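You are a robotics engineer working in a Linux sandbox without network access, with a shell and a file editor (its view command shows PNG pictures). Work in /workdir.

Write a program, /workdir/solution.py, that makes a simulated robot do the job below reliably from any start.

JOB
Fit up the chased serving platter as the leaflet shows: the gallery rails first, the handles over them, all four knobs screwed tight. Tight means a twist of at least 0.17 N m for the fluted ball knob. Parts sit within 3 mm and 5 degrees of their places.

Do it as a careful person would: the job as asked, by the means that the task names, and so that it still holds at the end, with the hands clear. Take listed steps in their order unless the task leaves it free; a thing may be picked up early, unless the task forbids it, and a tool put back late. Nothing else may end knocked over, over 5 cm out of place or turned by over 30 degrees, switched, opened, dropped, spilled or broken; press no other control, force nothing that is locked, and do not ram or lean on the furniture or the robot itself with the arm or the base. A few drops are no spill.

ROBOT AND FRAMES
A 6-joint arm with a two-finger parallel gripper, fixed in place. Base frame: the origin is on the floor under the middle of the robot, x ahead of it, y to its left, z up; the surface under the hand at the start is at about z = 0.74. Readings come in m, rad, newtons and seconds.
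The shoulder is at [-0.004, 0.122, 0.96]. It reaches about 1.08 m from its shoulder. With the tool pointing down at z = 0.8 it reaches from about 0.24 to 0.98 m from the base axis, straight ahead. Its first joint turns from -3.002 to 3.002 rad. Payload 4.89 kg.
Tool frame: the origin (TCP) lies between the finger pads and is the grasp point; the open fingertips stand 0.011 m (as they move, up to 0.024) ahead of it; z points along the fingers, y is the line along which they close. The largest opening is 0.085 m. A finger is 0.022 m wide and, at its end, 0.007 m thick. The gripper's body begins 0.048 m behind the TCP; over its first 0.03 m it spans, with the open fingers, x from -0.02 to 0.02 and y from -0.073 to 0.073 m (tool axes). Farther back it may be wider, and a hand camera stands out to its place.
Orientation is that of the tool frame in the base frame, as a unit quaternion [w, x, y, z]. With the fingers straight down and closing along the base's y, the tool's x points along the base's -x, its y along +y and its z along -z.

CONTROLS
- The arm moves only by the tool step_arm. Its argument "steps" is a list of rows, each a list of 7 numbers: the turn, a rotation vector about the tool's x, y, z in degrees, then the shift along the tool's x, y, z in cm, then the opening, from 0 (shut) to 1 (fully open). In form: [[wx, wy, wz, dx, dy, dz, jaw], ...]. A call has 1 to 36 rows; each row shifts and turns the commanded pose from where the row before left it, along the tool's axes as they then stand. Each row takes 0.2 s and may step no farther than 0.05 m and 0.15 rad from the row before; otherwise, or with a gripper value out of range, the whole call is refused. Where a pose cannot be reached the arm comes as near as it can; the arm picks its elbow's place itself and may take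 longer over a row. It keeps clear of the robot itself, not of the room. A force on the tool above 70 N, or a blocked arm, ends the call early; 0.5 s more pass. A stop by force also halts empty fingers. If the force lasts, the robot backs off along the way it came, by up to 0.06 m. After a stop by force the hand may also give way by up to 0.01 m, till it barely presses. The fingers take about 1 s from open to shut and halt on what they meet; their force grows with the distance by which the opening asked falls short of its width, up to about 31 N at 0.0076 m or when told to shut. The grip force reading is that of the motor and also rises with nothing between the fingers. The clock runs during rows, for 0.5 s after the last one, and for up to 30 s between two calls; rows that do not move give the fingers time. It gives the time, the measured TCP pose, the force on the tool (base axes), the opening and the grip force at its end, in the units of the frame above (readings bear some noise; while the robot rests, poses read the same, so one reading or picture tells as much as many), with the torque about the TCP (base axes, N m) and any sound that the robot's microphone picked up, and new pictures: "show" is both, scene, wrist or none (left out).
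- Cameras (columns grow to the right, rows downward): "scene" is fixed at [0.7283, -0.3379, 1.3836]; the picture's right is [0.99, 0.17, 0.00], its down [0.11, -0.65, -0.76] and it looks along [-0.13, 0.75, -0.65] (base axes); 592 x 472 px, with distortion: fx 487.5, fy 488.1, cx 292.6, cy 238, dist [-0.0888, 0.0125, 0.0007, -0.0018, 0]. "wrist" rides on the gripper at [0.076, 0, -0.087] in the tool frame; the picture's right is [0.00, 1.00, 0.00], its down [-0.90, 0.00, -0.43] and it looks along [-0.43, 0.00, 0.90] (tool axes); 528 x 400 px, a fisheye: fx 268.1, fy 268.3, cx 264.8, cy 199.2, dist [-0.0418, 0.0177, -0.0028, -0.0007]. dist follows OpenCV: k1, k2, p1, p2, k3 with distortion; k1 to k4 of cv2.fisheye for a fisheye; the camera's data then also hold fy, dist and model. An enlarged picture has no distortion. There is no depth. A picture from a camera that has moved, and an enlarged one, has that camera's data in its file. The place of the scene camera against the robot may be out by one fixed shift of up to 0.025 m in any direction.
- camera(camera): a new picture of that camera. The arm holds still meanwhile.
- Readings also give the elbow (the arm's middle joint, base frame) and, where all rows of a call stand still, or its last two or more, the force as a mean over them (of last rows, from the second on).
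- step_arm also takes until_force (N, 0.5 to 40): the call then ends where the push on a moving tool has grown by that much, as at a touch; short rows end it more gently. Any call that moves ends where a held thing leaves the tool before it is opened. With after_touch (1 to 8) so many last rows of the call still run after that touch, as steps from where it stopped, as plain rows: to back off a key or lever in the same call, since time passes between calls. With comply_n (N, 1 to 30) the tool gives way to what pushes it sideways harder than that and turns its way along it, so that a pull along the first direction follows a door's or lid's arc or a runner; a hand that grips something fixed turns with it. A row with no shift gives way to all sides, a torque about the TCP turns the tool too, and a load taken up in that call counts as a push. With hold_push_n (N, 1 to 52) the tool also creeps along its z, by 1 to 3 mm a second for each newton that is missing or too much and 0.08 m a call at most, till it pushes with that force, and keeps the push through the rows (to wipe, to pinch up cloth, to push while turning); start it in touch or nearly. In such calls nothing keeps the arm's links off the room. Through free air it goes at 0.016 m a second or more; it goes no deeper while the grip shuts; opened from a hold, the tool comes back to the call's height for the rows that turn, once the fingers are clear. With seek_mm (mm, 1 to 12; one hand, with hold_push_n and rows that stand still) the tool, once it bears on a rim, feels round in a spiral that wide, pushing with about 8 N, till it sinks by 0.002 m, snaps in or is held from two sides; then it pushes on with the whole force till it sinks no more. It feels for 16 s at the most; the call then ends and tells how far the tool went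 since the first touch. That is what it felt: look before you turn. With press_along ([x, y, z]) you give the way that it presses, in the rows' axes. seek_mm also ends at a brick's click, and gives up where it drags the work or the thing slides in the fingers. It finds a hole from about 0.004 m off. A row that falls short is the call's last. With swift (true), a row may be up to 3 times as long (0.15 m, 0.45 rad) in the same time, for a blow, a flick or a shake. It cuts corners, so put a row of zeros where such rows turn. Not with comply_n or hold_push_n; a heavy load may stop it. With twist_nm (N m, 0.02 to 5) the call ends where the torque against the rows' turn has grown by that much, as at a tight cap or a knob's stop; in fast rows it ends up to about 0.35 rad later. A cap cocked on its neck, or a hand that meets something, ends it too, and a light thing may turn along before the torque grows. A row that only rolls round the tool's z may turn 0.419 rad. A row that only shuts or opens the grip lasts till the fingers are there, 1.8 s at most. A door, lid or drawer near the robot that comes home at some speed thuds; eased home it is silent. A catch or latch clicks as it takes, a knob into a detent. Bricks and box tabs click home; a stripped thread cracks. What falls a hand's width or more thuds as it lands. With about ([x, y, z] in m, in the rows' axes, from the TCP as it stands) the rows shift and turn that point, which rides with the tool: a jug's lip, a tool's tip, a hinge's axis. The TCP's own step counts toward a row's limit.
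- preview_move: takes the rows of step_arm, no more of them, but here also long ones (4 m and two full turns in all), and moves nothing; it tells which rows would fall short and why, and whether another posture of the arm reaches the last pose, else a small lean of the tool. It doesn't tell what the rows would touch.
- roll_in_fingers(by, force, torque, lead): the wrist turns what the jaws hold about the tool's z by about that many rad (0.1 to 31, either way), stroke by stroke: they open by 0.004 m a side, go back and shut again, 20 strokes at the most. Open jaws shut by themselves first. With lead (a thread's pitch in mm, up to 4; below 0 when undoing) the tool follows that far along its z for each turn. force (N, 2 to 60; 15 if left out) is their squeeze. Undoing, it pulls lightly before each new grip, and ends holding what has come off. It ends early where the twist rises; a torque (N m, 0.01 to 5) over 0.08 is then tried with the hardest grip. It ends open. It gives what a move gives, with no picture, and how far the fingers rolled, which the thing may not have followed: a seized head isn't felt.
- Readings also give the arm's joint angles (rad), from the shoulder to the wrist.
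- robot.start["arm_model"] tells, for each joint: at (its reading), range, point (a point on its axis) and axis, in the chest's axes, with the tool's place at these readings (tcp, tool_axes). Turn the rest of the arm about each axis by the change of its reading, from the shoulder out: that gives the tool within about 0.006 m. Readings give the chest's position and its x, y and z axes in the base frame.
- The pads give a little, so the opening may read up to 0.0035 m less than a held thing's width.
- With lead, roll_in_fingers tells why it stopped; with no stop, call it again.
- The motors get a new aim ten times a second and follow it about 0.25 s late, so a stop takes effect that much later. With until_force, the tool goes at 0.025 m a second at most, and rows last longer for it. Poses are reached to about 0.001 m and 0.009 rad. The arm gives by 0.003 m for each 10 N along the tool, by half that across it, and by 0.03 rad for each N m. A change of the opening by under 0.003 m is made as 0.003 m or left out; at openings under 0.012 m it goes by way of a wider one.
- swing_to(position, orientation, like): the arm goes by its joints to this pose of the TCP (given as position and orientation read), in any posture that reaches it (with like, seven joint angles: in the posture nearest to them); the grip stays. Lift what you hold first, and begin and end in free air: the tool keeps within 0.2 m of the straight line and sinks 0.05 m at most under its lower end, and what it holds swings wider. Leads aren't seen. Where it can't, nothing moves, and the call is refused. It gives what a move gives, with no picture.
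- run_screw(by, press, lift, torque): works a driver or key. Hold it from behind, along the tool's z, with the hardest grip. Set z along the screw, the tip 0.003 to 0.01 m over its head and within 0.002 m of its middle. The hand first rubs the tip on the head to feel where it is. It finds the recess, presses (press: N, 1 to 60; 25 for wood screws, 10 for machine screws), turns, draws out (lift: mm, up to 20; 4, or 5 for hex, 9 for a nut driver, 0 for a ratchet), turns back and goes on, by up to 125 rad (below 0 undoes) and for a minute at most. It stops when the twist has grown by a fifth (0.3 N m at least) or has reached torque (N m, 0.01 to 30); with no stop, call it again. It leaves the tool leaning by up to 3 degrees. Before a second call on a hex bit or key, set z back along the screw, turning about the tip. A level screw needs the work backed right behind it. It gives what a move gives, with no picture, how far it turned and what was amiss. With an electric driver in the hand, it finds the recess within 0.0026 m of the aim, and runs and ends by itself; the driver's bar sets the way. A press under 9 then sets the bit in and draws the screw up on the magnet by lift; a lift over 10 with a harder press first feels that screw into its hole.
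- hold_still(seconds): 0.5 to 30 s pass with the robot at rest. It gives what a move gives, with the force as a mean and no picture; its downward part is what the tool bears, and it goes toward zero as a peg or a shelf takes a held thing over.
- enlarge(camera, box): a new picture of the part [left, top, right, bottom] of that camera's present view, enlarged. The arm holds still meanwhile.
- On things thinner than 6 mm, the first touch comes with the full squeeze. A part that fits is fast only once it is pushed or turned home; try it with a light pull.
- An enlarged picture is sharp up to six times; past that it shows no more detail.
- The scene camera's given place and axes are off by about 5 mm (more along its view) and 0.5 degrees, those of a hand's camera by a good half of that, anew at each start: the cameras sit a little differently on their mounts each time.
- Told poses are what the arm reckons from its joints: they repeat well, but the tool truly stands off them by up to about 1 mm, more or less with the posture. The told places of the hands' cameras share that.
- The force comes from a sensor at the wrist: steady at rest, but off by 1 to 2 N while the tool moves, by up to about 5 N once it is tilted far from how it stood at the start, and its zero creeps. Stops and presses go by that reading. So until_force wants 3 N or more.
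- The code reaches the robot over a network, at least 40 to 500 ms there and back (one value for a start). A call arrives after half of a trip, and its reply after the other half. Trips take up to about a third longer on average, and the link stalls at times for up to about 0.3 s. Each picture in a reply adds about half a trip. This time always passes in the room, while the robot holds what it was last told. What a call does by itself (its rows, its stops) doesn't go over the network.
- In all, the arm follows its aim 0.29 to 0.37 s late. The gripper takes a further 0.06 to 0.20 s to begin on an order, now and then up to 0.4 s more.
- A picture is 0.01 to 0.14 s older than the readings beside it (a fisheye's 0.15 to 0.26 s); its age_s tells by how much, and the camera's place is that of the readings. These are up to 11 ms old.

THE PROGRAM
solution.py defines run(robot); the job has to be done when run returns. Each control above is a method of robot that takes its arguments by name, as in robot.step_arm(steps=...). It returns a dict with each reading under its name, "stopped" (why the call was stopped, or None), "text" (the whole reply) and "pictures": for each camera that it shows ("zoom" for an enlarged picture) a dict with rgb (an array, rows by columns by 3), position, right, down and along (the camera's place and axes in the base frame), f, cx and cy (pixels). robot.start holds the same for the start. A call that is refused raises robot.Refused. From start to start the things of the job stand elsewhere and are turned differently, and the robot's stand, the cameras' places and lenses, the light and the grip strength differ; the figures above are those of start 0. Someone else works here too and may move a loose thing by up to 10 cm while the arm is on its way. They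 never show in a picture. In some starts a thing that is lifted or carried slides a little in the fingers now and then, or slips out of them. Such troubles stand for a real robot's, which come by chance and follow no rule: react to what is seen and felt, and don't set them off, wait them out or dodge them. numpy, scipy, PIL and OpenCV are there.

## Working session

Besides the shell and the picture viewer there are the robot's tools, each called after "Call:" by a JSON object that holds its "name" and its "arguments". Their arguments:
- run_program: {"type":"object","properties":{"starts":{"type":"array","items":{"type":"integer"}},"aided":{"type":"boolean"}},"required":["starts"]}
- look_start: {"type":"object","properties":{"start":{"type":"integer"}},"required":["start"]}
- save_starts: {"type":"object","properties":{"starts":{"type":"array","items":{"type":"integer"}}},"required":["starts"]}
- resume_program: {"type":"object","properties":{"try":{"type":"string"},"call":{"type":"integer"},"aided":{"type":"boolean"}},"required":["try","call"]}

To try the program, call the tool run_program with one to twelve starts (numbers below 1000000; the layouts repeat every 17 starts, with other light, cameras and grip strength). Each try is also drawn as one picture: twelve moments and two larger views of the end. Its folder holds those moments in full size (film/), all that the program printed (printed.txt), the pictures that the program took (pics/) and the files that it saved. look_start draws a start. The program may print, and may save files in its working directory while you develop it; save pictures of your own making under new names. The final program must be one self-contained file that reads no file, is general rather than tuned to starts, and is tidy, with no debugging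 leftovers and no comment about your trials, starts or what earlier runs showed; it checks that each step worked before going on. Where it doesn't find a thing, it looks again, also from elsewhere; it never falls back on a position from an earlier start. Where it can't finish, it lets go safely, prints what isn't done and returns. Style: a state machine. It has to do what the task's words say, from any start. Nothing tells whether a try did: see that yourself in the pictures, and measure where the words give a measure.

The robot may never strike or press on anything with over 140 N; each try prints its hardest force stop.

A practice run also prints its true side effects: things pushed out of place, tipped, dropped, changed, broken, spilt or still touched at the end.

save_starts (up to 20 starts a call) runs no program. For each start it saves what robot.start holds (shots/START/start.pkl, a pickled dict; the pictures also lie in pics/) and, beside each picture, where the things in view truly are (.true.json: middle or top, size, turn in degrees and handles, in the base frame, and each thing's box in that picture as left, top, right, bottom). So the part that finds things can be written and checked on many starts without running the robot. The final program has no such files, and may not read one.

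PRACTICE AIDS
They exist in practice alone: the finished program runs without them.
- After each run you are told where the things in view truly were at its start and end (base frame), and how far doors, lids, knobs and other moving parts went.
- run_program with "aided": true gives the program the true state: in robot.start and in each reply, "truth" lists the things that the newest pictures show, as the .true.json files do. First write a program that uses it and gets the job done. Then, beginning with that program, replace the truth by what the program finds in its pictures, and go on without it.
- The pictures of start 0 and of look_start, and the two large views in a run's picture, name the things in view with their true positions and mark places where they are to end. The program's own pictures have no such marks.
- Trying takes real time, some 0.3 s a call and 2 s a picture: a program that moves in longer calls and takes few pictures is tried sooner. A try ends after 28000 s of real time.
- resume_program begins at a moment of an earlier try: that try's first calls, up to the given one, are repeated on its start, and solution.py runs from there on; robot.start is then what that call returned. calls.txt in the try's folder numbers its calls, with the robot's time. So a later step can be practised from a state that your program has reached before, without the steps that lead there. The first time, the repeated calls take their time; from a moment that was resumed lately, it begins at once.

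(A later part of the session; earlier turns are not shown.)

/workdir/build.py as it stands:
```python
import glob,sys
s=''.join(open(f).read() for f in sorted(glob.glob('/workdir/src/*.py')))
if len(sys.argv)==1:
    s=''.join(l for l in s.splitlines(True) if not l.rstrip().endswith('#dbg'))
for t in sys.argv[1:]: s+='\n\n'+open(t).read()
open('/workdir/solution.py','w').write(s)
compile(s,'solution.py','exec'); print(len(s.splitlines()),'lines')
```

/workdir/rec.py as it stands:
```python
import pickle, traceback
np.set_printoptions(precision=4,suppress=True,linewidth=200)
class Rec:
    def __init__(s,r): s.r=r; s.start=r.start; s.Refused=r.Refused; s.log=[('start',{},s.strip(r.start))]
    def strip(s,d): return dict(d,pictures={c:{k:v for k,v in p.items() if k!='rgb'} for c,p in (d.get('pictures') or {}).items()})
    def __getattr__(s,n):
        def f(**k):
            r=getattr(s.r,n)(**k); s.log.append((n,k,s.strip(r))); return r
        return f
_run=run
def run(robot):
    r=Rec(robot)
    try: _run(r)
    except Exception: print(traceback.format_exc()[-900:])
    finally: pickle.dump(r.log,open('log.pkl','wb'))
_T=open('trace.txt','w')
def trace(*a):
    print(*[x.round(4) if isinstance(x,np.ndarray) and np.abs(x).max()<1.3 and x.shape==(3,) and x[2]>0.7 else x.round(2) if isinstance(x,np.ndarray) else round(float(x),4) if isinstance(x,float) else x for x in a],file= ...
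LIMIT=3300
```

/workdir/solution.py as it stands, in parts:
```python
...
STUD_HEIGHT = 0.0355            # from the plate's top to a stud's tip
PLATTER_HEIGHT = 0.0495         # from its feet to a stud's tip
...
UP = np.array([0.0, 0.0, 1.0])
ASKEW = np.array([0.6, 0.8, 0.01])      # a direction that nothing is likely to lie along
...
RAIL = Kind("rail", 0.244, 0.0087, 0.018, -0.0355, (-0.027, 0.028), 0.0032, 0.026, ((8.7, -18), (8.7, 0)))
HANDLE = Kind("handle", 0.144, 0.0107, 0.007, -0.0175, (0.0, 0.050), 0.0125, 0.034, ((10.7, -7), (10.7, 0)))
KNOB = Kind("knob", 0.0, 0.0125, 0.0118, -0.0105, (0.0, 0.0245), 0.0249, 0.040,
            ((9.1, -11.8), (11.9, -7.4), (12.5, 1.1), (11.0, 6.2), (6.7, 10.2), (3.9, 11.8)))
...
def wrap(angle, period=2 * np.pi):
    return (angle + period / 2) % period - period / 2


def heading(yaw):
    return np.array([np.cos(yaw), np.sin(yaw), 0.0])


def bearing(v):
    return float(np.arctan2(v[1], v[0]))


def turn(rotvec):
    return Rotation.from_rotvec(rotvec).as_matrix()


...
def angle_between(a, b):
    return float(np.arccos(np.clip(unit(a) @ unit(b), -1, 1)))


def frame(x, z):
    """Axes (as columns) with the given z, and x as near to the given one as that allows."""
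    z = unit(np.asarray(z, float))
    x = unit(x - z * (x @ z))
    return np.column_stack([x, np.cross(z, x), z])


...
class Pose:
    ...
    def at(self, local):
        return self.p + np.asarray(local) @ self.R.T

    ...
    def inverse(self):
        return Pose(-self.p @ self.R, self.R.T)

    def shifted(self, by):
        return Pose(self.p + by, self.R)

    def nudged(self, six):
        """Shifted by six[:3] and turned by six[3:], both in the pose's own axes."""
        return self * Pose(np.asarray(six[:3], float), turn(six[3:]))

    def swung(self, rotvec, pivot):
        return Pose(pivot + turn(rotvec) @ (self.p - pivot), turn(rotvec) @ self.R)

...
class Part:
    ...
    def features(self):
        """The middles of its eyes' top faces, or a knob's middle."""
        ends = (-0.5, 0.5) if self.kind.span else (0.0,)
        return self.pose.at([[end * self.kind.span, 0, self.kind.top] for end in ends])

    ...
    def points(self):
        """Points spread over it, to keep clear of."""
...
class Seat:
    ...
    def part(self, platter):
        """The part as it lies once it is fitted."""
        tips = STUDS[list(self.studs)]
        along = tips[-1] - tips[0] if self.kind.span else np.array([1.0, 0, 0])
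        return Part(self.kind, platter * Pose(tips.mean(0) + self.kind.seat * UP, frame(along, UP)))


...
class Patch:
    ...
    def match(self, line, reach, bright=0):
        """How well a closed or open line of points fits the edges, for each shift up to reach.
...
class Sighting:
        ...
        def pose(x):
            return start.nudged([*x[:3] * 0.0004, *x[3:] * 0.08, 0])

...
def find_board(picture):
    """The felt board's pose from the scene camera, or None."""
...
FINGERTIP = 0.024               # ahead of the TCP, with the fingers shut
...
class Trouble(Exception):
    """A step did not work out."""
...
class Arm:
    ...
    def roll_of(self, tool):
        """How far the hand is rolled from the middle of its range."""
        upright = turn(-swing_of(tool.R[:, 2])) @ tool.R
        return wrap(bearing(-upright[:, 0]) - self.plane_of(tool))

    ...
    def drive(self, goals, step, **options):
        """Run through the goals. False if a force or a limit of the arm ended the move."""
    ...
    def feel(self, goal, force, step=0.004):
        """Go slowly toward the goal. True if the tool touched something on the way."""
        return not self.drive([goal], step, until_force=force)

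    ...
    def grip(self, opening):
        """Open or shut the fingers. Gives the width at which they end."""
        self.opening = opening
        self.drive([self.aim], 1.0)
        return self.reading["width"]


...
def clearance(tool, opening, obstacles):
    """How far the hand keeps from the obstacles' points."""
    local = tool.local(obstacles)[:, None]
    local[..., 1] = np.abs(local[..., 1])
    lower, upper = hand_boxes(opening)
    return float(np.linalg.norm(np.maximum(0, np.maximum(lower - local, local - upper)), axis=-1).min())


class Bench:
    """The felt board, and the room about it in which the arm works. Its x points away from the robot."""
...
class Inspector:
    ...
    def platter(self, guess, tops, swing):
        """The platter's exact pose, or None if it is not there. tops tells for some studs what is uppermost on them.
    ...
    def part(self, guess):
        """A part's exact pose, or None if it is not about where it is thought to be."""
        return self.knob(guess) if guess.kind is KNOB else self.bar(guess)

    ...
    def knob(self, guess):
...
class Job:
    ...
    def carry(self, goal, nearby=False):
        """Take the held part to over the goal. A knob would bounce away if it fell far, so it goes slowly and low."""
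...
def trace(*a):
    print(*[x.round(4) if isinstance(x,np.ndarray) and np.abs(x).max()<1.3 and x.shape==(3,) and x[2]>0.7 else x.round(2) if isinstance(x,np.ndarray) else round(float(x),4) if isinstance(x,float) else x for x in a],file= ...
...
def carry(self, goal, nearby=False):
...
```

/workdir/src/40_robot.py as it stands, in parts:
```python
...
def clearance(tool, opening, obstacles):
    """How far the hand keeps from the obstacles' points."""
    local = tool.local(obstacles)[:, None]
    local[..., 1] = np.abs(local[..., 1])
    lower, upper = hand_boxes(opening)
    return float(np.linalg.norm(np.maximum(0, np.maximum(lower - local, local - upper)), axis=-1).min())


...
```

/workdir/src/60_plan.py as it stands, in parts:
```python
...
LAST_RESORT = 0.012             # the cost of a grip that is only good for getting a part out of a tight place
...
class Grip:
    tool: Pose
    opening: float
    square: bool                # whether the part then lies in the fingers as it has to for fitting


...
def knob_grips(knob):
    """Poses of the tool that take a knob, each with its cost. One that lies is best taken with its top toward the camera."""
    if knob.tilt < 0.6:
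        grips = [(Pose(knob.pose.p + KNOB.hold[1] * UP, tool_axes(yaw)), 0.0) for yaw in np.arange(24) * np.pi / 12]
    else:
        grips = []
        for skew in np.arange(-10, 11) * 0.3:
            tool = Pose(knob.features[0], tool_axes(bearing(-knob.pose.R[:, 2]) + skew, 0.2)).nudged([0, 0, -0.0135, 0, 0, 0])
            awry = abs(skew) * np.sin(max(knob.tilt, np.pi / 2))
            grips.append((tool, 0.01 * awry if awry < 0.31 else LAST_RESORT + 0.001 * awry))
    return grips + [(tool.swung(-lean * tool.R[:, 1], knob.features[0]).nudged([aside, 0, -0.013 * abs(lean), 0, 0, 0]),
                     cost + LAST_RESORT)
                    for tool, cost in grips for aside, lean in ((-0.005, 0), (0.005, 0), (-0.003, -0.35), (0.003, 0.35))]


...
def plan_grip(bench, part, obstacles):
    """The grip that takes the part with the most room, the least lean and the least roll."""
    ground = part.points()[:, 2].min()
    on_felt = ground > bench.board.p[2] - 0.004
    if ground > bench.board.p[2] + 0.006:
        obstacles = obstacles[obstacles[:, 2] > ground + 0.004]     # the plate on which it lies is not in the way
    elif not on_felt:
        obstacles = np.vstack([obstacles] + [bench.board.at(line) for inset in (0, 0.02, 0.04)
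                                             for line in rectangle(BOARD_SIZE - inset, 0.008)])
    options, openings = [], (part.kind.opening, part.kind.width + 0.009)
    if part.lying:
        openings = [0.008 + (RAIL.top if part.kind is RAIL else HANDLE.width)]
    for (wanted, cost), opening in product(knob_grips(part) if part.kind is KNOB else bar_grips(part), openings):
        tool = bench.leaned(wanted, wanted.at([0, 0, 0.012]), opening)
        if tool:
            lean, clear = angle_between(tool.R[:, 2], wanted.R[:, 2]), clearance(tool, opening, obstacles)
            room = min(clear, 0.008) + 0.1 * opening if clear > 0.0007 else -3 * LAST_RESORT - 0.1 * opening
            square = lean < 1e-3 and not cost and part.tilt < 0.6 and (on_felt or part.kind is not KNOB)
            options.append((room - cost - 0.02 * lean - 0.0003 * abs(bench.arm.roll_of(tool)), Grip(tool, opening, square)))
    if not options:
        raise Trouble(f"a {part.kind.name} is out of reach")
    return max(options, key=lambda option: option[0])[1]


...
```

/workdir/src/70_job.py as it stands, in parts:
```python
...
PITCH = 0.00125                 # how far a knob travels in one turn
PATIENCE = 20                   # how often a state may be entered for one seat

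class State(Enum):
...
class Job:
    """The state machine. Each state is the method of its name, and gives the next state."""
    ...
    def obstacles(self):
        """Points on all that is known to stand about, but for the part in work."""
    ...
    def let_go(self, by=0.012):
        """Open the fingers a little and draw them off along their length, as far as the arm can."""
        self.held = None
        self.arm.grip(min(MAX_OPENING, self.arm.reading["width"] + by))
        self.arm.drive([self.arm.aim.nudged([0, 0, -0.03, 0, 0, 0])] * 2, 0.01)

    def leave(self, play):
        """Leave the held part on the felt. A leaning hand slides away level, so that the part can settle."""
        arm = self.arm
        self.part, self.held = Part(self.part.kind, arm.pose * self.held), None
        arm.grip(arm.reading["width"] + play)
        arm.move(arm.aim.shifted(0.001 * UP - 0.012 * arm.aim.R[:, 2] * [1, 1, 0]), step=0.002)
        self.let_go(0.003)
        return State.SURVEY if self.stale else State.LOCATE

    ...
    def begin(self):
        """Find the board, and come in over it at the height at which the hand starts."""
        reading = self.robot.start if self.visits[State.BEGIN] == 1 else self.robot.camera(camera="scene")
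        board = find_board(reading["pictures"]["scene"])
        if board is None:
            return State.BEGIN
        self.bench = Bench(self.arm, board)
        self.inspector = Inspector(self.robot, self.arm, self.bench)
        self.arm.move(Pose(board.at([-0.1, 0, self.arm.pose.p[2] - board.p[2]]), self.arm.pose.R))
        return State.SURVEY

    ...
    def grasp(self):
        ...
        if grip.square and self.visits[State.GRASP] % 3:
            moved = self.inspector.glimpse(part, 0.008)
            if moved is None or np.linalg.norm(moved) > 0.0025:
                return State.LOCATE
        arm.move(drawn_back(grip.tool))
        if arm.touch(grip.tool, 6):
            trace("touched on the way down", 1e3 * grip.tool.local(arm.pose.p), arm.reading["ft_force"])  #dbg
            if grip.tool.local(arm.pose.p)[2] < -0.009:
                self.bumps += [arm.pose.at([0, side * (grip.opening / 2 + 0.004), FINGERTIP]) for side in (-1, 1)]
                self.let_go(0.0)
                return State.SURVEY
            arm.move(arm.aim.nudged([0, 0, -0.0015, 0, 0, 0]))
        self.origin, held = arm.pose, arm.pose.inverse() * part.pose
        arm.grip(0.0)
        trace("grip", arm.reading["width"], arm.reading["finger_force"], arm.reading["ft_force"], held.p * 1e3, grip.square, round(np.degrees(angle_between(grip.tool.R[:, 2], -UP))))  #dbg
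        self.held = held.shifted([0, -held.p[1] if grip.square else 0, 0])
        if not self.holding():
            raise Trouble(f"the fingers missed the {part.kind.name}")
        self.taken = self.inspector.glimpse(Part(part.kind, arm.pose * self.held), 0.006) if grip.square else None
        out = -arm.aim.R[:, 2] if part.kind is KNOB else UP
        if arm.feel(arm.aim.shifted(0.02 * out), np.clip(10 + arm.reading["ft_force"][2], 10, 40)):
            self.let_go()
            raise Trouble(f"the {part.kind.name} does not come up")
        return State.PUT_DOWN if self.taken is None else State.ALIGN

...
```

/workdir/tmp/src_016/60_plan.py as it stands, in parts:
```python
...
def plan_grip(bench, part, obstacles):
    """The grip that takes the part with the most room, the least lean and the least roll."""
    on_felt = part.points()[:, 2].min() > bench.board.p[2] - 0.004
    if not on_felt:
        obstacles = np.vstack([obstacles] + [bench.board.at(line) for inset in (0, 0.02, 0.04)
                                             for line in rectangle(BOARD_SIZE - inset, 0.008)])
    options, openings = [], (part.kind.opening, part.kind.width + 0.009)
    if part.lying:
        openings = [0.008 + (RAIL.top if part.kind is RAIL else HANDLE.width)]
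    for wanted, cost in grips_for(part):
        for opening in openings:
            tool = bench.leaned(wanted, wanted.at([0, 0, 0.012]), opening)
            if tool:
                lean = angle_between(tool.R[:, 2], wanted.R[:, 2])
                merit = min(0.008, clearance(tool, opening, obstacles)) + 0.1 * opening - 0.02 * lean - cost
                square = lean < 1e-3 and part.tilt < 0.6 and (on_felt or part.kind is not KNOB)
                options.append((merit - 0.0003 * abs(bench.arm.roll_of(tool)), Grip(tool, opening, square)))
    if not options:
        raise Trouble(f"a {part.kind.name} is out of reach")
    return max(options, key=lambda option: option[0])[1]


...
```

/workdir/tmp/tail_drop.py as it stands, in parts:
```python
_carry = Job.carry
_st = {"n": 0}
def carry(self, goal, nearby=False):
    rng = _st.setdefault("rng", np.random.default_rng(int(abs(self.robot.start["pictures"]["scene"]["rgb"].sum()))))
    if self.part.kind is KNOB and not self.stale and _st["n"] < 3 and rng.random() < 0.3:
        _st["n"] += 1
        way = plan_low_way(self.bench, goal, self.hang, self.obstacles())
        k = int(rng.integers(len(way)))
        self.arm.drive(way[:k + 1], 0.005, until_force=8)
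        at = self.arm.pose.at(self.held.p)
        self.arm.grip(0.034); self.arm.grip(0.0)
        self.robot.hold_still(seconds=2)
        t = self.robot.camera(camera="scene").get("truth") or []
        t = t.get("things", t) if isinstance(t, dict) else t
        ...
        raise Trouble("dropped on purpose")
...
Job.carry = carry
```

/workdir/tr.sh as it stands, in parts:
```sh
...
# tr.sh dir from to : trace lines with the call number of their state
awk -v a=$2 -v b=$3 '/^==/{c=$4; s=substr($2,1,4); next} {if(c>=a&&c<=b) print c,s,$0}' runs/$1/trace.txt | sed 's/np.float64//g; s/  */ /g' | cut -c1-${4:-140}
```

Call:
{"name": "run_program", "arguments": {"starts": [520,521,522,523,524,525,526,527,528,529,530,531], "aided": true}}

```text
start 520: the program ran to its end; ended at 3512 s after 1300 calls; force stops 0; side effects: none; picture: runs/028_start520/film.png
truly, at the start (base frame, m): chased serving platter middle [0.646, 0.389, 0.77], turned 50.0 degrees; pierced gallery rail middle [0.384, 0.286, 0.749], turned -39.0 degrees; arched scroll handle middle [0.356, 0.564, 0.775], turned -43.0 degrees; pierced gallery rail middle [0.703, 0.265, 0.759], turned 47.0 degrees; arched scroll handle middle [0.735, 0.208, 0.775], turned -43.0 degrees; fluted ball knob middle [0.232, 0.602, 0.762], turned -34.0 degrees; fluted ball knob middle [0.514, 0.51, 0.762], turned -85.0 degrees; fluted ball knob middle [0.729, 0.047, 0.762], turned 88.0 degrees; fluted ball knob middle [0.669, 0.102, 0.762], turned 100.0 degrees; green felt board middle [0.545, 0.386, 0.745], turned -43.0 degrees
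truly, at the end (base frame, m): chased serving platter middle [0.651, 0.375, 0.77], turned 46.0 degrees; pierced gallery rail middle [0.6, 0.425, 0.768], turned 46.0 degrees; arched scroll handle middle [0.737, 0.464, 0.797], turned -134.0 degrees; pierced gallery rail middle [0.702, 0.325, 0.768], turned -134.0 degrees; arched scroll handle middle [0.568, 0.289, 0.807], turned -134.0 degrees; fluted ball knob middle [0.788, 0.413, 0.791], turned 6.0 degrees; fluted ball knob middle [0.515, 0.338, 0.801], turned -96.0 degrees; fluted ball knob middle [0.684, 0.513, 0.791], turned 109.0 degrees; fluted ball knob middle [0.619, 0.238, 0.801], turned 156.0 degrees; green felt board middle [0.545, 0.385, 0.745], turned -43.0 degrees
The platter is fitted up.

start 521: the program ran to its end; ended at 4205 s after 2011 calls; force stops 0; side effects: none; picture: runs/028_start521/film.png
truly, at the start (base frame, m): chased serving platter middle [0.661, 0.513, 0.775], turned -48.0 degrees; pierced gallery rail middle [0.516, 0.645, 0.759], turned 42.0 degrees; arched scroll handle middle [0.445, 0.689, 0.775], turned -48.0 degrees; pierced gallery rail middle [0.777, 0.355, 0.759], turned 42.0 degrees; arched scroll handle middle [0.777, 0.293, 0.775], turned 138.0 degrees; fluted ball knob middle [0.463, 0.526, 0.762], turned 142.0 degrees; fluted ball knob middle [0.457, 0.829, 0.762], turned -35.0 degrees; fluted ball knob middle [0.883, 0.353, 0.762], turned 91.0 degrees; fluted ball knob middle [0.825, 0.512, 0.762], turned 114.0 degrees; green felt board middle [0.646, 0.5, 0.745], turned -48.0 degrees
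truly, at the end (base frame, m): chased serving platter middle [0.615, 0.671, 0.77], turned 44.0 degrees; pierced gallery rail middle [0.565, 0.723, 0.768], turned 44.0 degrees; arched scroll handle middle [0.704, 0.756, 0.797], turned 44.0 degrees; pierced gallery rail middle [0.665, 0.618, 0.768], turned -136.0 degrees; arched scroll handle middle [0.528, 0.587, 0.807], turned -136.0 degrees; fluted ball knob middle [0.478, 0.64, 0.801], turned 173.0 degrees; fluted ball knob middle [0.577, 0.536, 0.801], turned 11.0 degrees; fluted ball knob middle [0.754, 0.704, 0.791], turned 111.0 degrees; fluted ball knob middle [0.475, 0.775, 0.762], turned -60.0 degrees; green felt board middle [0.646, 0.5, 0.745], turned -48.0 degrees
Not fitted: 1 x knob
Last trouble: something is in the way over the studs

start 522: the program ran to its end; ended at 3151 s after 1336 calls; force stops 0; side effects: none; picture: runs/028_start522/film.png
truly, at the start (base frame, m): chased serving platter middle [0.612, 0.515, 0.775], turned -23.0 degrees; pierced gallery rail middle [0.42, 0.598, 0.759], turned 45.0 degrees; arched scroll handle middle [0.344, 0.61, 0.775], turned 149.0 degrees; pierced gallery rail middle [0.546, 0.272, 0.759], turned -65.0 degrees; arched scroll handle middle [0.862, 0.348, 0.775], turned 104.0 degrees; fluted ball knob middle [0.433, 0.774, 0.762], turned -125.0 degrees; fluted ball knob middle [0.38, 0.483, 0.762], turned -126.0 degrees; fluted ball knob middle [0.797, 0.208, 0.762], turned -128.0 degrees; fluted ball knob middle [0.865, 0.211, 0.754], turned -70.0 degrees
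truly, at the end (base frame, m): chased serving platter middle [0.613, 0.512, 0.775], turned -31.0 degrees; pierced gallery rail middle [0.65, 0.574, 0.773], turned -31.0 degrees; arched scroll handle middle [0.718, 0.45, 0.807], turned 149.0 degrees; pierced gallery rail middle [0.576, 0.45, 0.773], turned -31.0 degrees; arched scroll handle middle [0.508, 0.574, 0.807], turned 149.0 degrees; fluted ball knob middle [0.754, 0.511, 0.801], turned -135.0 degrees; fluted ball knob middle [0.471, 0.512, 0.801], turned -150.0 degrees; fluted ball knob middle [0.681, 0.387, 0.801], turned -124.0 degrees; fluted ball knob middle [0.545, 0.636, 0.801], turned 27.0 degrees; green felt board middle [0.558, 0.46, 0.745], turned -45.0 degrees
The platter is fitted up.

start 523: the program ran to its end; ended at 2204 s after 701 calls; force stops 0; side effects: none; picture: runs/028_start523/film.png
truly, at the start (base frame, m): chased serving platter middle [0.583, 0.377, 0.775], turned 113.0 degrees; pierced gallery rail middle [0.341, 0.482, 0.759], turned 47.0 degrees; arched scroll handle middle [0.294, 0.526, 0.775], turned -43.0 degrees; pierced gallery rail middle [0.371, 0.268, 0.759], turned 121.0 degrees; arched scroll handle middle [0.577, 0.086, 0.775], turned -159.0 degrees; fluted ball knob middle [0.145, 0.488, 0.762], turned 70.0 degrees; fluted ball knob middle [0.278, 0.641, 0.762], turned -52.0 degrees; fluted ball knob middle [0.861, 0.103, 0.752], turned 40.0 degrees; fluted ball knob middle [0.72, 0.026, 0.752], turned 76.0 degrees; green felt board middle [0.483, 0.348, 0.745], turned -43.0 degrees
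truly, at the end (base frame, m): chased serving platter middle [0.581, 0.374, 0.775], turned 111.0 degrees; pierced gallery rail middle [0.513, 0.348, 0.773], turned 111.0 degrees; arched scroll handle middle [0.536, 0.488, 0.807], turned -69.0 degrees; pierced gallery rail middle [0.648, 0.4, 0.773], turned -69.0 degrees; arched scroll handle middle [0.625, 0.261, 0.807], turned -69.0 degrees; fluted ball knob middle [0.47, 0.462, 0.801], turned 36.0 degrees; fluted ball knob middle [0.604, 0.514, 0.801], turned -175.0 degrees; fluted ball knob middle [0.692, 0.286, 0.801], turned 100.0 degrees; fluted ball knob middle [0.558, 0.234, 0.801], turned 73.0 degrees; green felt board middle [0.483, 0.348, 0.745], turned -43.0 degrees
The platter is fitted up.

start 524: the program ran to its end; ended at 2325 s after 832 calls; force stops 0; side effects: none; picture: runs/028_start524/film.png
truly, at the start (base frame, m): chased serving platter middle [0.599, 0.513, 0.775], turned -134.0 degrees; pierced gallery rail middle [0.502, 0.657, 0.759], turned 45.0 degrees; arched scroll handle middle [0.325, 0.702, 0.775], turned 177.0 degrees; pierced gallery rail middle [0.518, 0.33, 0.759], turned 125.0 degrees; arched scroll handle middle [0.873, 0.31, 0.775], turned -55.0 degrees; fluted ball knob middle [0.426, 0.805, 0.762], turned -157.0 degrees; fluted ball knob middle [0.378, 0.517, 0.762], turned -19.0 degrees; fluted ball knob middle [0.621, 0.357, 0.762], turned -178.0 degrees; fluted ball knob middle [0.827, 0.183, 0.752], turned 113.0 degrees
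truly, at the end (base frame, m): chased serving platter middle [0.609, 0.512, 0.77], turned -138.0 degrees; pierced gallery rail middle [0.561, 0.566, 0.768], turned 43.0 degrees; arched scroll handle middle [0.7, 0.596, 0.797], turned 42.0 degrees; pierced gallery rail middle [0.657, 0.459, 0.768], turned -138.0 degrees; arched scroll handle middle [0.521, 0.431, 0.807], turned -138.0 degrees; fluted ball knob middle [0.651, 0.648, 0.791], turned 162.0 degrees; fluted ball knob middle [0.472, 0.484, 0.801], turned -90.0 degrees; fluted ball knob middle [0.569, 0.378, 0.801], turned -136.0 degrees; fluted ball knob middle [0.749, 0.542, 0.791], turned -131.0 degrees; green felt board middle [0.574, 0.487, 0.745], turned -48.0 degrees
The platter is fitted up.

start 525: the program ran to its end; ended at 3648 s after 1701 calls; force stops 0; side effects: none; picture: runs/028_start525/film.png
truly, at the start (base frame, m): chased serving platter middle [0.664, 0.306, 0.775], turned -24.0 degrees; pierced gallery rail middle [0.481, 0.394, 0.759], turned 42.0 degrees; arched scroll handle middle [0.363, 0.469, 0.775], turned 43.0 degrees; pierced gallery rail middle [0.726, 0.095, 0.759], turned 42.0 degrees; arched scroll handle middle [0.747, -0.072, 0.775], turned 51.0 degrees; fluted ball knob middle [0.471, 0.552, 0.762], turned -67.0 degrees; fluted ball knob middle [0.423, 0.252, 0.762], turned -65.0 degrees; fluted ball knob middle [0.621, 0.05, 0.762], turned -45.0 degrees; fluted ball knob middle [0.981, -0.01, 0.752], turned 83.0 degrees; green felt board middle [0.611, 0.248, 0.745], turned -48.0 degrees
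truly, at the end (base frame, m): chased serving platter middle [0.641, 0.295, 0.775], turned -31.0 degrees; pierced gallery rail middle [0.605, 0.233, 0.773], turned -31.0 degrees; arched scroll handle middle [0.537, 0.358, 0.807], turned 150.0 degrees; pierced gallery rail middle [0.678, 0.356, 0.773], turned -31.0 degrees; arched scroll handle middle [0.746, 0.232, 0.807], turned 149.0 degrees; fluted ball knob middle [0.573, 0.419, 0.801], turned -99.0 degrees; fluted ball knob middle [0.499, 0.296, 0.801], turned -84.0 degrees; fluted ball knob middle [0.709, 0.17, 0.801], turned 10.0 degrees; fluted ball knob middle [0.742, 0.302, 0.776], turned -108.0 degrees; green felt board middle [0.61, 0.248, 0.745], turned -48.0 degrees
Not fitted: 1 x knob
Last trouble: the knob does not come up

start 526: the program ran to its end; ended at 3502 s after 1662 calls; force stops 0; side effects: none; picture: runs/028_start526/film.png
truly, at the start (base frame, m): chased serving platter middle [0.632, 0.519, 0.775], turned 77.0 degrees; pierced gallery rail middle [0.473, 0.6, 0.759], turned 47.0 degrees; arched scroll handle middle [0.393, 0.677, 0.775], turned 114.0 degrees; pierced gallery rail middle [0.834, 0.392, 0.759], turned -134.0 degrees; arched scroll handle middle [0.795, 0.296, 0.775], turned -43.0 degrees; fluted ball knob middle [0.32, 0.576, 0.762], turned -20.0 degrees; fluted ball knob middle [0.429, 0.812, 0.762], turned -159.0 degrees; fluted ball knob middle [0.925, 0.281, 0.762], turned -6.0 degrees; fluted ball knob middle [0.784, 0.151, 0.762], turned -138.0 degrees
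truly, at the end (base frame, m): chased serving platter middle [0.635, 0.507, 0.775], turned 75.0 degrees; pierced gallery rail middle [0.704, 0.489, 0.773], turned 75.0 degrees; arched scroll handle middle [0.604, 0.389, 0.807], turned 76.0 degrees; pierced gallery rail middle [0.566, 0.526, 0.773], turned -105.0 degrees; arched scroll handle middle [0.666, 0.625, 0.807], turned -105.0 degrees; fluted ball knob middle [0.534, 0.408, 0.801], turned -74.0 degrees; fluted ball knob middle [0.594, 0.577, 0.776], turned 178.0 degrees; fluted ball knob middle [0.674, 0.371, 0.801], turned -13.0 degrees; fluted ball knob middle [0.597, 0.644, 0.801], turned -175.0 degrees; green felt board middle [0.605, 0.474, 0.745], turned -43.0 degrees
Not fitted: 1 x knob
Last trouble: the knob does not come up

start 527: the program ran to its end; ended at 2636 s after 1066 calls; force stops 0; side effects: none; picture: runs/028_start527/film.png
truly, at the start (base frame, m): chased serving platter middle [0.643, 0.383, 0.77], turned 36.0 degrees; pierced gallery rail middle [0.506, 0.436, 0.759], turned 43.0 degrees; arched scroll handle middle [0.462, 0.483, 0.775], turned -47.0 degrees; pierced gallery rail middle [0.63, 0.09, 0.759], turned 135.0 degrees; arched scroll handle middle [0.864, 0.148, 0.775], turned -27.0 degrees; fluted ball knob middle [0.289, 0.574, 0.752], turned 3.0 degrees; fluted ball knob middle [0.441, 0.609, 0.762], turned 59.0 degrees; fluted ball knob middle [0.769, 0.182, 0.762], turned -48.0 degrees; fluted ball knob middle [0.736, 0.113, 0.762], turned -36.0 degrees; green felt board middle [0.639, 0.293, 0.745], turned -47.0 degrees
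truly, at the end (base frame, m): chased serving platter middle [0.643, 0.382, 0.77], turned 36.0 degrees; pierced gallery rail middle [0.602, 0.441, 0.768], turned 36.0 degrees; arched scroll handle middle [0.743, 0.454, 0.797], turned -144.0 degrees; pierced gallery rail middle [0.685, 0.324, 0.768], turned -144.0 degrees; arched scroll handle middle [0.545, 0.312, 0.807], turned -144.0 degrees; fluted ball knob middle [0.503, 0.37, 0.801], turned -56.0 degrees; fluted ball knob middle [0.701, 0.513, 0.791], turned -95.0 degrees; fluted ball knob middle [0.587, 0.253, 0.801], turned -70.0 degrees; fluted ball knob middle [0.785, 0.396, 0.791], turned -42.0 degrees; green felt board middle [0.639, 0.293, 0.745], turned -47.0 degrees
The platter is fitted up.

start 528: the program ran to its end; ended at 3830 s after 1904 calls; force stops 0; side effects: none; picture: runs/028_start528/film.png
truly, at the start (base frame, m): chased serving platter middle [0.628, 0.409, 0.77], turned -145.0 degrees; pierced gallery rail middle [0.45, 0.481, 0.759], turned 43.0 degrees; arched scroll handle middle [0.405, 0.528, 0.775], turned -47.0 degrees; pierced gallery rail middle [0.7, 0.178, 0.759], turned -146.0 degrees; arched scroll handle middle [0.79, -0.006, 0.765], turned -47.0 degrees; fluted ball knob middle [0.373, 0.653, 0.762], turned -175.0 degrees; fluted ball knob middle [0.378, 0.353, 0.762], turned -150.0 degrees; fluted ball knob middle [0.845, 0.277, 0.762], turned 66.0 degrees; fluted ball knob middle [0.593, 0.156, 0.762], turned 126.0 degrees; green felt board middle [0.583, 0.338, 0.745], turned -47.0 degrees
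truly, at the end (base frame, m): chased serving platter middle [0.613, 0.426, 0.77], turned -151.0 degrees; pierced gallery rail middle [0.648, 0.364, 0.768], turned 29.0 degrees; arched scroll handle middle [0.721, 0.485, 0.797], turned -151.0 degrees; pierced gallery rail middle [0.579, 0.489, 0.768], turned -152.0 degrees; arched scroll handle middle [0.508, 0.368, 0.807], turned -151.0 degrees; fluted ball knob middle [0.756, 0.422, 0.791], turned 140.0 degrees; fluted ball knob middle [0.473, 0.432, 0.801], turned -180.0 degrees; fluted ball knob middle [0.59, 0.349, 0.773], turned 87.0 degrees; fluted ball knob middle [0.542, 0.305, 0.801], turned 169.0 degrees; green felt board middle [0.583, 0.339, 0.745], turned -47.0 degrees
Not fitted: 1 x knob
Last trouble: the knob does not come up

start 529: the program ran to its end; ended at 2264 s after 773 calls; force stops 0; side effects: none; picture: runs/028_start529/film.png
truly, at the start (base frame, m): chased serving platter middle [0.682, 0.321, 0.77], turned -147.0 degrees; pierced gallery rail middle [0.511, 0.399, 0.759], turned 47.0 degrees; arched scroll handle middle [0.399, 0.471, 0.775], turned -49.0 degrees; pierced gallery rail middle [0.575, 0.147, 0.759], turned -41.0 degrees; arched scroll handle middle [0.953, 0.014, 0.774], turned 47.0 degrees; fluted ball knob middle [0.304, 0.401, 0.762], turned -113.0 degrees; fluted ball knob middle [0.404, 0.645, 0.752], turned -130.0 degrees; fluted ball knob middle [1.006, 0.091, 0.762], turned 71.0 degrees; fluted ball knob middle [0.959, 0.104, 0.762], turned 54.0 degrees; green felt board middle [0.654, 0.266, 0.745], turned -43.0 degrees
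truly, at the end (base frame, m): chased serving platter middle [0.683, 0.323, 0.77], turned -147.0 degrees; pierced gallery rail middle [0.723, 0.263, 0.768], turned 33.0 degrees; arched scroll handle middle [0.787, 0.39, 0.797], turned -147.0 degrees; pierced gallery rail middle [0.645, 0.384, 0.768], turned 33.0 degrees; arched scroll handle middle [0.582, 0.258, 0.807], turned 33.0 degrees; fluted ball knob middle [0.748, 0.45, 0.791], turned -43.0 degrees; fluted ball knob middle [0.543, 0.319, 0.801], turned 130.0 degrees; fluted ball knob middle [0.826, 0.329, 0.791], turned 117.0 degrees; fluted ball knob middle [0.62, 0.197, 0.801], turned 53.0 degrees; green felt board middle [0.654, 0.266, 0.745], turned -43.0 degrees
The platter is fitted up.

start 530: the program ran to its end; ended at 2287 s after 859 calls; force stops 0; side effects: none; picture: runs/028_start530/film.png
truly, at the start (base frame, m): chased serving platter middle [0.674, 0.364, 0.775], turned -47.0 degrees; pierced gallery rail middle [0.526, 0.492, 0.759], turned 43.0 degrees; arched scroll handle middle [0.481, 0.539, 0.775], turned -47.0 degrees; pierced gallery rail middle [0.768, 0.106, 0.759], turned -163.0 degrees; arched scroll handle middle [0.6, 0.212, 0.775], turned 74.0 degrees; fluted ball knob middle [0.303, 0.617, 0.752], turned 39.0 degrees; fluted ball knob middle [0.419, 0.625, 0.762], turned 53.0 degrees; fluted ball knob middle [0.817, -0.008, 0.762], turned 23.0 degrees; fluted ball knob middle [0.858, 0.052, 0.762], turned -103.0 degrees
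truly, at the end (base frame, m): chased serving platter middle [0.672, 0.363, 0.775], turned -47.0 degrees; pierced gallery rail middle [0.619, 0.313, 0.773], turned -47.0 degrees; arched scroll handle middle [0.756, 0.274, 0.807], turned -46.0 degrees; pierced gallery rail middle [0.725, 0.412, 0.773], turned 133.0 degrees; arched scroll handle middle [0.589, 0.452, 0.807], turned 134.0 degrees; fluted ball knob middle [0.641, 0.501, 0.801], turned -58.0 degrees; fluted ball knob middle [0.536, 0.402, 0.801], turned 124.0 degrees; fluted ball knob middle [0.704, 0.225, 0.801], turned 33.0 degrees; fluted ball knob middle [0.809, 0.324, 0.801], turned -53.0 degrees; green felt board middle [0.659, 0.35, 0.745], turned -47.0 degrees
The platter is fitted up.

start 531: the program ran to its end; ended at 3702 s after 1406 calls; force stops 0; side effects: none; picture: runs/028_start531/film.png
truly, at the start (base frame, m): chased serving platter middle [0.665, 0.428, 0.775], turned -47.0 degrees; pierced gallery rail middle [0.542, 0.566, 0.759], turned -147.0 degrees; arched scroll handle middle [0.473, 0.605, 0.775], turned -47.0 degrees; pierced gallery rail middle [0.896, 0.354, 0.759], turned -45.0 degrees; arched scroll handle middle [0.917, 0.163, 0.775], turned 41.0 degrees; fluted ball knob middle [0.477, 0.681, 0.762], turned 140.0 degrees; fluted ball knob middle [0.39, 0.691, 0.762], turned -64.0 degrees; fluted ball knob middle [0.774, 0.239, 0.762], turned 101.0 degrees; fluted ball knob middle [0.65, 0.245, 0.762], turned 13.0 degrees; green felt board middle [0.65, 0.415, 0.745], turned -47.0 degrees
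truly, at the end (base frame, m): chased serving platter middle [0.601, 0.669, 0.77], turned 37.0 degrees; pierced gallery rail middle [0.645, 0.612, 0.768], turned -143.0 degrees; arched scroll handle middle [0.505, 0.597, 0.807], turned 37.0 degrees; pierced gallery rail middle [0.558, 0.727, 0.768], turned 37.0 degrees; arched scroll handle middle [0.7, 0.744, 0.797], turned -143.0 degrees; fluted ball knob middle [0.548, 0.539, 0.801], turned -67.0 degrees; fluted ball knob middle [0.461, 0.654, 0.801], turned 109.0 degrees; fluted ball knob middle [0.743, 0.686, 0.791], turned 103.0 degrees; green felt board middle [0.651, 0.415, 0.745], turned -47.0 degrees
The platter is fitted up.
```

```bash
cd /workdir; cp tmp/solution_024.py solution.py; cat > tmp/shifts.py <<'E'
import sys,re,numpy as np
for s in sys.argv[2:]:
    T=open(f'runs/{sys.argv[1]}_start{s}/trace.txt').read().splitlines(); last=None; buf=[]
    print('---',s,[re.sub(r', \[0\.\d+, 0\.\d+, 0\.\d+\]','',l)[5:70] for l in T if l.startswith('DROP')])
    n=0
    for l in T:
        if l.startswith('platter'):
            num=[float(x) for x in re.findall(r'-?\d+\.?\d*(?:e-?\d+)?',l)]
            if num[0]<5: continue
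            cur=np.array([num[2],num[3],num[7]])
            if last is not None and np.linalg.norm(cur[:2]-last[:2])>0.006 and n<2:
                n+=1
                print(f' moved {1e3*np.linalg.norm(cur[:2]-last[:2]):.0f} mm {cur[2]-last[2]:.0f} deg after:', ' | '.join(buf[-9:]))
            last=cur; buf=[]
        elif l.startswith('=='):
            if l.split()[1] not in('SURVEY','INSPECT','CHOOSE','RECOVER'): buf.append(l.split()[1]+'@'+l.split()[3])
        elif re.match('grip|touched|TROUBLE|low carry.*False|knob [0-9]',l): buf.append(re.sub(r'\s+',' ',l)[:75])
E
python3 tmp/shifts.py 028 521 531 520 522 525 528
```

```text
--- 521 ['at [73.0, -56.0, 0.0] now [([73, -55, -23])]', 'at [26.0, 55.0, -4.0] now [([27, 56, -23])]']
 moved 173 mm -278 deg after: LOCATE@787 | knob 0.54 [0.6009 0.4943 0.7748] [0.0745 0.0367 0.9965] [-6.96 -0.46 14.79] | GRASP@795 | grip 0.028 35.5 [-3.5, -3.8, 4.7] [ 0.13 0.44 23.51] True 0 | ALIGN@801 | PUT_DOWN@807
 moved 25 mm 6 deg after: LOCATE@866 | knob 0.49 [0.5435 0.6886 0.7727] [-0.0089 0.0449 0.999 ] [-1.87 -0.24 12.71 | GRASP@874 | grip 0.0295 36.0 [-3.6, 1.8, 3.8] [-0.28 -0.21 24.59] True 0 | ALIGN@881 | PUT_DOWN@886
--- 531 ['at [101.0, 0.0, 42.0] now [([101, -1, -23])]', 'at [36.0, 57.0, 1.0] now [([36, 57, -23])]']
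 moved 244 mm -277 deg after: LOCATE@1236 | knob 0.48 [0.6013 0.4168 0.7747] [0.0829 0.0233 0.9963] [-7.4 -1.51 14.68] | GRASP@1244 | grip 0.0276 29.6 [-3.5, -5.7, 3.4] [ 0.28 -0.14 23.82] True 0 | ALIGN@1251 | PUT_DOWN@1257
--- 520 ['at [5.0, -48.0, -2.0] now [([7, -48, -23])]', 'at [-32.0, 55.0, -2.0] now [([-37, 58, -24])]']
 moved 8 mm -4 deg after: LOCATE@629 | knob 0.53 [0.5774 0.397 0.7724] [-0.0036 0.0712 0.9975] [-0.02 -0.09 12.37] | GRASP@637 | grip 0.0285 40.5 [-2.3, 4.6, 2.8] [-0.25 0.28 24.33] True 0 | TROUBLE the knob does not come up [0.5776 0.3972 0.8191]
--- 522 ['at [100.0, 5.0, 41.0] now [([101, 5, -23])]', 'at [12.0, 54.0, -4.0] now [([14, 58, -24])]']
 moved 7 mm -6 deg after: LOCATE@564 | knob 0.52 [0.5759 0.4638 0.7754] [ 0.0144 -0.2115 0.9773] [-12.42 -2.85 15. | GRASP@572 | grip 0.0288 33.0 [-2.4, -2.2, 1.7] [ 0.25 -0.53 24.19] True 0 | TROUBLE the knob does not come up [0.5762 0.4644 0.8258]
--- 525 ['at [-99.0, 34.0, 32.0] now [([-99, 35, -24])]', 'at [-78.0, -55.0, 0.0] now [([-77, -55, -24])]']
--- 528 ['at [31.0, -46.0, -5.0] now [([29, -45, -23])]', 'at [60.0, 55.0, -3.0] now [([60, 55, -24])]']
```

```bash
cd /workdir; cat > tmp/t43.py <<'E'
import sys,re,glob,pickle,numpy as np,collections
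out=collections.defaultdict(list)
for d in sorted(glob.glob('runs/02[1278]_start*')):
    try: L=pickle.load(open(d+'/log.pkl','rb'))
    except Exception as e: continue
    T=open(d+'/trace.txt').read().splitlines()
    S=[(k,l.split()[1],int(l.split()[3])) for k,l in enumerate(T) if l.startswith('== ')]
    for (k,n,c),(k2,n2,c2) in zip(S,S[1:]):
        g=[l for l in T[k:k2] if l.startswith('grip')]
        if n!='GRASP' or not g or n2 not in('ALIGN','PUT_DOWN'): continue
        arm=[i for i in range(c,c2) if L[i][0]=='step_arm']
        shut=[i for i in arm if L[i][1]['steps'][-1][6]==0][0]
        before=np.array(L[[i for i in arm if i<shut][-1]][2]['ft_force']); after=np.array(L[arm[-1]][2]['ft_force']); w=L[arm[-1]][2]['width']
        touched=any(l.startswith('touched') for l in T[k:k2])
        last=[l for l in T[:k] if re.match(r'(rail|handle|knob|lying \w+) \d',l)][-1]; kind=' '.join(last.split()[:2]) if last.startswith('lying') else last.split()[0]
        out[kind,'True' in g[0]].append((w*1e3,(after-before)[2],after[2],d[-3:]))
for k,v in out.items():
    a=np.array([x[:3] for x in v]); print(k,len(v),'width',np.percentile(a[:,0],[0,2,50,95,100]).round(1),'dFz',np.percentile(a[:,1],[0,2,50,98,100]).round(1),'Fz',np.percentile(a[:,2],[0,2,50,100]).round(1))
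    print('     ',[(round(x[0],1),round(x[1],1),round(x[2],1),x[3]) for x in v if x[1]<-3 or (k[0]=='knob' and x[0]>26)][:14])
E
python3 tmp/t43.py 2>&1 | sed 's/np.float64//g'
```

```text
('rail', True) 85 width [3.  3.  3.2 3.3 3.3] dFz [-3.4 -3.2 -2.3 -1.3 -1.2] Fz [-3.  -2.9 -2.1 -0.4]
      [(3.1, (-3.2), (-2.4), '307'), (3.2, (-3.3), (-2.4), '508'), (3.2, (-3.1), (-1.7), '521'), (3.1, (-3.4), (-2.5), '524')]
('rail', False) 8 width [3.  3.  3.2 3.3 3.3] dFz [-2.8 -2.8 -2.2 -1.9 -1.9] Fz [-2.7 -2.6 -2.  -1.3]
      []
('handle', True) 101 width [11.8 11.8 12.4 12.5 12.5] dFz [-3.4 -3.2 -2.1 -1.5 -1. ] Fz [-2.8 -2.7 -1.8 -0.1]
      [(12.4, (-3.2), (-2.7), '303'), (12.3, (-3.4), (-2.0), '315'), (12.4, (-3.2), (-2.8), '506')]
('knob', True) 237 width [23.9 24.3 24.4 25.  29.3] dFz [-13.3  -3.2  -1.4  -0.5  -0.3] Fz [-11.9  -2.3  -1.    1.3]
      [(29.3, (-13.3), (-11.8), '521'), (28.8, (-12.4), (-10.2), '521'), (26.5, (-1.7), (0.0), '521'), (24.4, (-3.6), (-0.5), '521'), (24.7, (-4.6), (-1.4), '528'), (29.2, (-13.2), (-11.9), '531')]
('knob', False) 78 width [17.5 23.2 24.8 26.2 26.4] dFz [-3.1 -2.9 -1.3 -0.5  4.7] Fz [-3.1 -2.6 -1.2  4.3]
      [(26.4, (-2.2), (-1.5), '500'), (26.4, (-1.6), (-2.4), '501'), (26.4, (-1.4), (-2.5), '501'), (26.1, (-1.6), (-2.7), '501'), (26.3, (-0.9), (-1.6), '502'), (23.2, (-3.1), (-1.0), '510'), (24.4, (-3.1), (0.8), '521'), (26.2, (-1.3), (-0.9), '527')]
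('lying handle', False) 4 width [12.7 12.7 12.8 12.8 12.8] dFz [-3.6 -3.5 -2.1 -1.1 -1.1] Fz [-2.2 -2.2 -1.6 -1.2]
      [(12.8, (-3.6), (-2.0), '500')]
('lying rail', False) 1 width [17.9 17.9 17.9 17.9 17.9] dFz [-2.8 -2.8 -2.8 -2.8 -2.8] Fz [-2.6 -2.6 -2.6 -2.6]
      []
```

```bash
cd /workdir; python3 - <<'E'
def sub(p,a,b):
    s=open(p).read(); assert s.count(a)==1,(p,a,s.count(a)); open(p,'w').write(s.replace(a,b))
p='src/60_plan.py'
sub(p,'''    opening: float
''','''    opening: float
    width: float                # at which the fingers should halt on the part
''')
sub(p,'''    options, openings = [], (part.kind.opening, part.kind.width + 0.009)
    if part.lying:
        openings = [0.008 + (RAIL.top if part.kind is RAIL else HANDLE.width)]
''','''    width = RAIL.top if part.lying and part.kind is RAIL else part.kind.width
    options, openings = [], [width + 0.008] if part.lying else [part.kind.opening, width + 0.009]
''')
sub(p,'''            lean, clear = angle_between(tool.R[:, 2], wanted.R[:, 2]), clearance(tool, opening, obstacles)
''','''            lean = angle_between(tool.R[:, 2], wanted.R[:, 2])
            clear = min(clearance(tool, opening, obstacles), clearance(tool, width, obstacles))
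''')
sub(p,'''            options.append((room - cost - 0.02 * lean - 0.0003 * abs(bench.arm.roll_of(tool)), Grip(tool, opening, square)))
''','''            merit = room - cost - 0.02 * lean - 0.0003 * abs(bench.arm.roll_of(tool))
            options.append((merit, Grip(tool, opening, width, square)))
''')
p='src/70_job.py'
sub(p,'''PATIENCE = 20''','''HEAVY = 6.5                     # N that are more than any part weighs, and less than the platter
PATIENCE = 20''')
sub(p,'''    def leave(self, play):''','''    def shy_off(self, grip):
        """The fingers have met more than the part. Draw them off, and keep them away from there next time."""
        self.bumps += [self.arm.pose.at([0, side * (grip.opening / 2 + 0.004), FINGERTIP - 0.006]) for side in (-1, 1)]
        self.let_go(grip.opening - self.arm.reading["width"])
        self.stale = True
        return State.SURVEY

    def leave(self, play):''')
sub(p,'''                self.bumps += [arm.pose.at([0, side * (grip.opening / 2 + 0.004), FINGERTIP]) for side in (-1, 1)]
                self.let_go(0.0)
                return State.SURVEY
''','''                return self.shy_off(grip)
''')
sub(p,'''        self.origin, held = arm.pose, arm.pose.inverse() * part.pose
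        arm.grip(0.0)
''','''        self.origin, held, empty = arm.pose, arm.pose.inverse() * part.pose, arm.reading["ft_force"][2]
        if arm.grip(0.0) > grip.width + 0.002:
            trace("TROUBLE too wide", arm.reading["width"])  #dbg
            return self.shy_off(grip)
''')
sub(p,'''        if arm.feel(arm.aim.shifted(0.02 * out), np.clip(10 + arm.reading["ft_force"][2], 10, 40)):
            self.let_go()
            raise Trouble(f"the {part.kind.name} does not come up")
''','''        stuck = arm.feel(arm.aim.shifted(0.02 * out), np.clip(10 + arm.reading["ft_force"][2], 10, 40))
        if stuck or empty - arm.reading["ft_force"][2] > HEAVY:
            trace("TROUBLE heavy", stuck, empty - arm.reading["ft_force"][2])  #dbg
            arm.drive([self.origin], 0.004)
            return self.shy_off(grip)
''')
E
python3 build.py rec.py tmp/tail_drop2.py
python3 - <<'E'
import numpy as np, pickle, glob, time
ns={}
exec(open('/workdir/solution.py').read().replace("_T=open('trace.txt','w')","import sys; _T=sys.stdout"),ns)
globals().update(ns)
st=pickle.load(open(sorted(glob.glob('/workdir/shots/*/start.pkl'))[0],'rb'))
class R:
    start=st; Refused=KeyError
j=Job(R); board=find_board(st['pictures']['scene']); j.bench=Bench(j.arm,board)
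j.platter=board*Pose(np.array([0.0,0.0,PLATTER_HEIGHT]),turn(0.3*UP))
for s in j.seats[:5]: s.filled=True
O=j.obstacles(); O=O[O[:,2]>j.platter.p[2]-STUD_HEIGHT+0.004]
for x,y in ((0.1035,0),(0.1,0.035),(0,0.058),(0.03,0.055),(0.08,0.056),(0.09,0.045)):
  out=[]
  for ax in (UP,-UP,heading(1),heading(2.5)):
    m=j.platter.at([x,y,KNOB.top-STUD_HEIGHT]); part=Part(KNOB,Pose(m-KNOB.top*ax,frame(ASKEW,ax)))
    g=plan_grip(j.bench,part,j.obstacles())
    out.append(f"{1e3*min(clearance(g.tool,w,O) for w in (g.opening,g.width)):.1f}/{np.degrees(angle_between(g.tool.R[:,2],-UP)):.0f}/{np.degrees(wrap(bearing(g.tool.R[:,1])-bearing(j.platter.R[:,0]),np.pi)):.0f}")
  print((x,y),out)
E
```

```text
1733 lines
(0.1035, 0) ['5.6/20/-90', '2.3/32/82', '3.5/32/-85', '3.1/32/-84']
(0.1, 0.035) ['3.7/20/-90', '4.8/9/90', '3.2/9/87', '3.2/9/87']
(0, 0.058) ['3.0/0/0', '2.2/11/5', '3.5/11/1', '4.2/9/-7']
(0.03, 0.055) ['6.0/0/0', '4.8/11/5', '6.3/11/1', '2.3/11/-7']
(0.08, 0.056) ['0.0/0/60', '0.0/11/47', '0.0/11/87', '0.0/11/-7']
(0.09, 0.045) ['2.0/0/-90', '1.4/11/82', '1.5/9/87', '1.3/11/79']
```

```bash
cd /workdir; python3 - <<'E'
def sub(p,a,b):
    s=open(p).read(); assert s.count(a)==1,(p,a,s.count(a)); open(p,'w').write(s.replace(a,b))
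p='src/40_robot.py'
sub(p,'''    """How far the hand keeps from the obstacles' points."""''','''    """How far the hand keeps from the obstacles' points; below 0 where it runs into them."""''')
sub(p,'''    return float(np.linalg.norm(np.maximum(0, np.maximum(lower - local, local - upper)), axis=-1).min())
''','''    gaps = np.maximum(lower - local, local - upper)
    return float((np.linalg.norm(np.maximum(0, gaps), axis=-1) + np.minimum(0, gaps.max(-1))).min())
''')
p='src/60_plan.py'
sub(p,"if clear > 0.0007 else -3 * LAST_RESORT - 0.1 * opening","if clear > 0.0007 else 10 * clear - 4 * LAST_RESORT")
sub(p,'''    return grips + [(tool.swung(-lean * tool.R[:, 1], knob.features[0]).nudged([aside, 0, -0.013 * abs(lean), 0, 0, 0]),
                     cost + LAST_RESORT)
                    for tool, cost in grips for aside, lean in ((-0.005, 0), (0.005, 0), (-0.003, -0.35), (0.003, 0.35))]
''','''    for (tool, cost), side, (aside, lean) in product(list(grips), (-1, 1), ((0.005, 0), (0.003, 0.35), (0.003, 0.6))):
        tool = tool.swung(-side * lean * tool.R[:, 1], knob.features[0])
        grips.append((tool.nudged([side * aside, 0, -0.013 * lean, 0, 0, 0]), cost + LAST_RESORT + 0.008 * lean))
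    return grips
''')
E
python3 build.py rec.py tmp/tail_drop2.py
cat > tmp/t44.py <<'E'
import numpy as np, pickle, glob, time
ns={}
exec(open('/workdir/solution.py').read().replace("_T=open('trace.txt','w')","import sys; _T=sys.stdout"),ns)
globals().update(ns)
st=pickle.load(open(sorted(glob.glob('/workdir/shots/*/start.pkl'))[0],'rb'))
class R:
    start=st; Refused=KeyError
j=Job(R); board=find_board(st['pictures']['scene']); j.bench=Bench(j.arm,board)
j.platter=board*Pose(np.array([0.0,0.0,PLATTER_HEIGHT]),turn(0.3*UP))
for s in j.seats[:5]: s.filled=True
O=j.obstacles(); O=O[O[:,2]>j.platter.p[2]-STUD_HEIGHT+0.004]
for x,y in ((0.1035,0),(0.1,0.035),(0.03,0.055),(0.08,0.056),(0.09,0.045),(0.097,0.052),(-0.097,0.052)):
  out=[]
  for ax in (UP,-UP,heading(1),heading(2.5)):
    m=j.platter.at([x,y,KNOB.top-STUD_HEIGHT]); part=Part(KNOB,Pose(m-KNOB.top*ax,frame(ASKEW,ax)))
    t=time.time(); g=plan_grip(j.bench,part,j.obstacles())
    out.append(f"{1e3*min(clearance(g.tool,w,O) for w in (g.opening,g.width)):.1f}/{np.degrees(angle_between(g.tool.R[:,2],-UP)):.0f}/{np.degrees(wrap(bearing(g.tool.R[:,1])-bearing(j.platter.R[:,0]),np.pi)):.0f}")
  print((x,y),out,round(time.time()-t,1))
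E
python3 tmp/t44.py
```

```text
1735 lines
(0.1035, 0) ['5.6/20/-90', '5.6/23/90', '4.5/23/87', '1.2/11/-84'] 1.3
(0.1, 0.035) ['3.7/20/-90', '1.8/11/82', '6.3/23/87', '2.8/11/-84'] 1.0
(0.03, 0.055) ['6.0/0/0', '4.8/11/5', '6.3/11/1', '2.3/11/-7'] 1.1
(0.08, 0.056) ['-2.4/0/60', '-2.4/11/-64', '-0.9/11/1', '-0.9/11/1'] 0.9
(0.09, 0.045) ['2.0/0/-90', '1.4/11/82', '1.3/11/79', '1.3/11/79'] 0.9
(0.097, 0.052) ['-1.5/0/-90', '-1.0/11/82', '-0.7/11/-85', '-0.8/11/-84'] 1.1
(-0.097, 0.052) ['-1.2/0/-90', '-0.5/11/90', '-0.8/11/87', '-0.8/11/87'] 1.2
```

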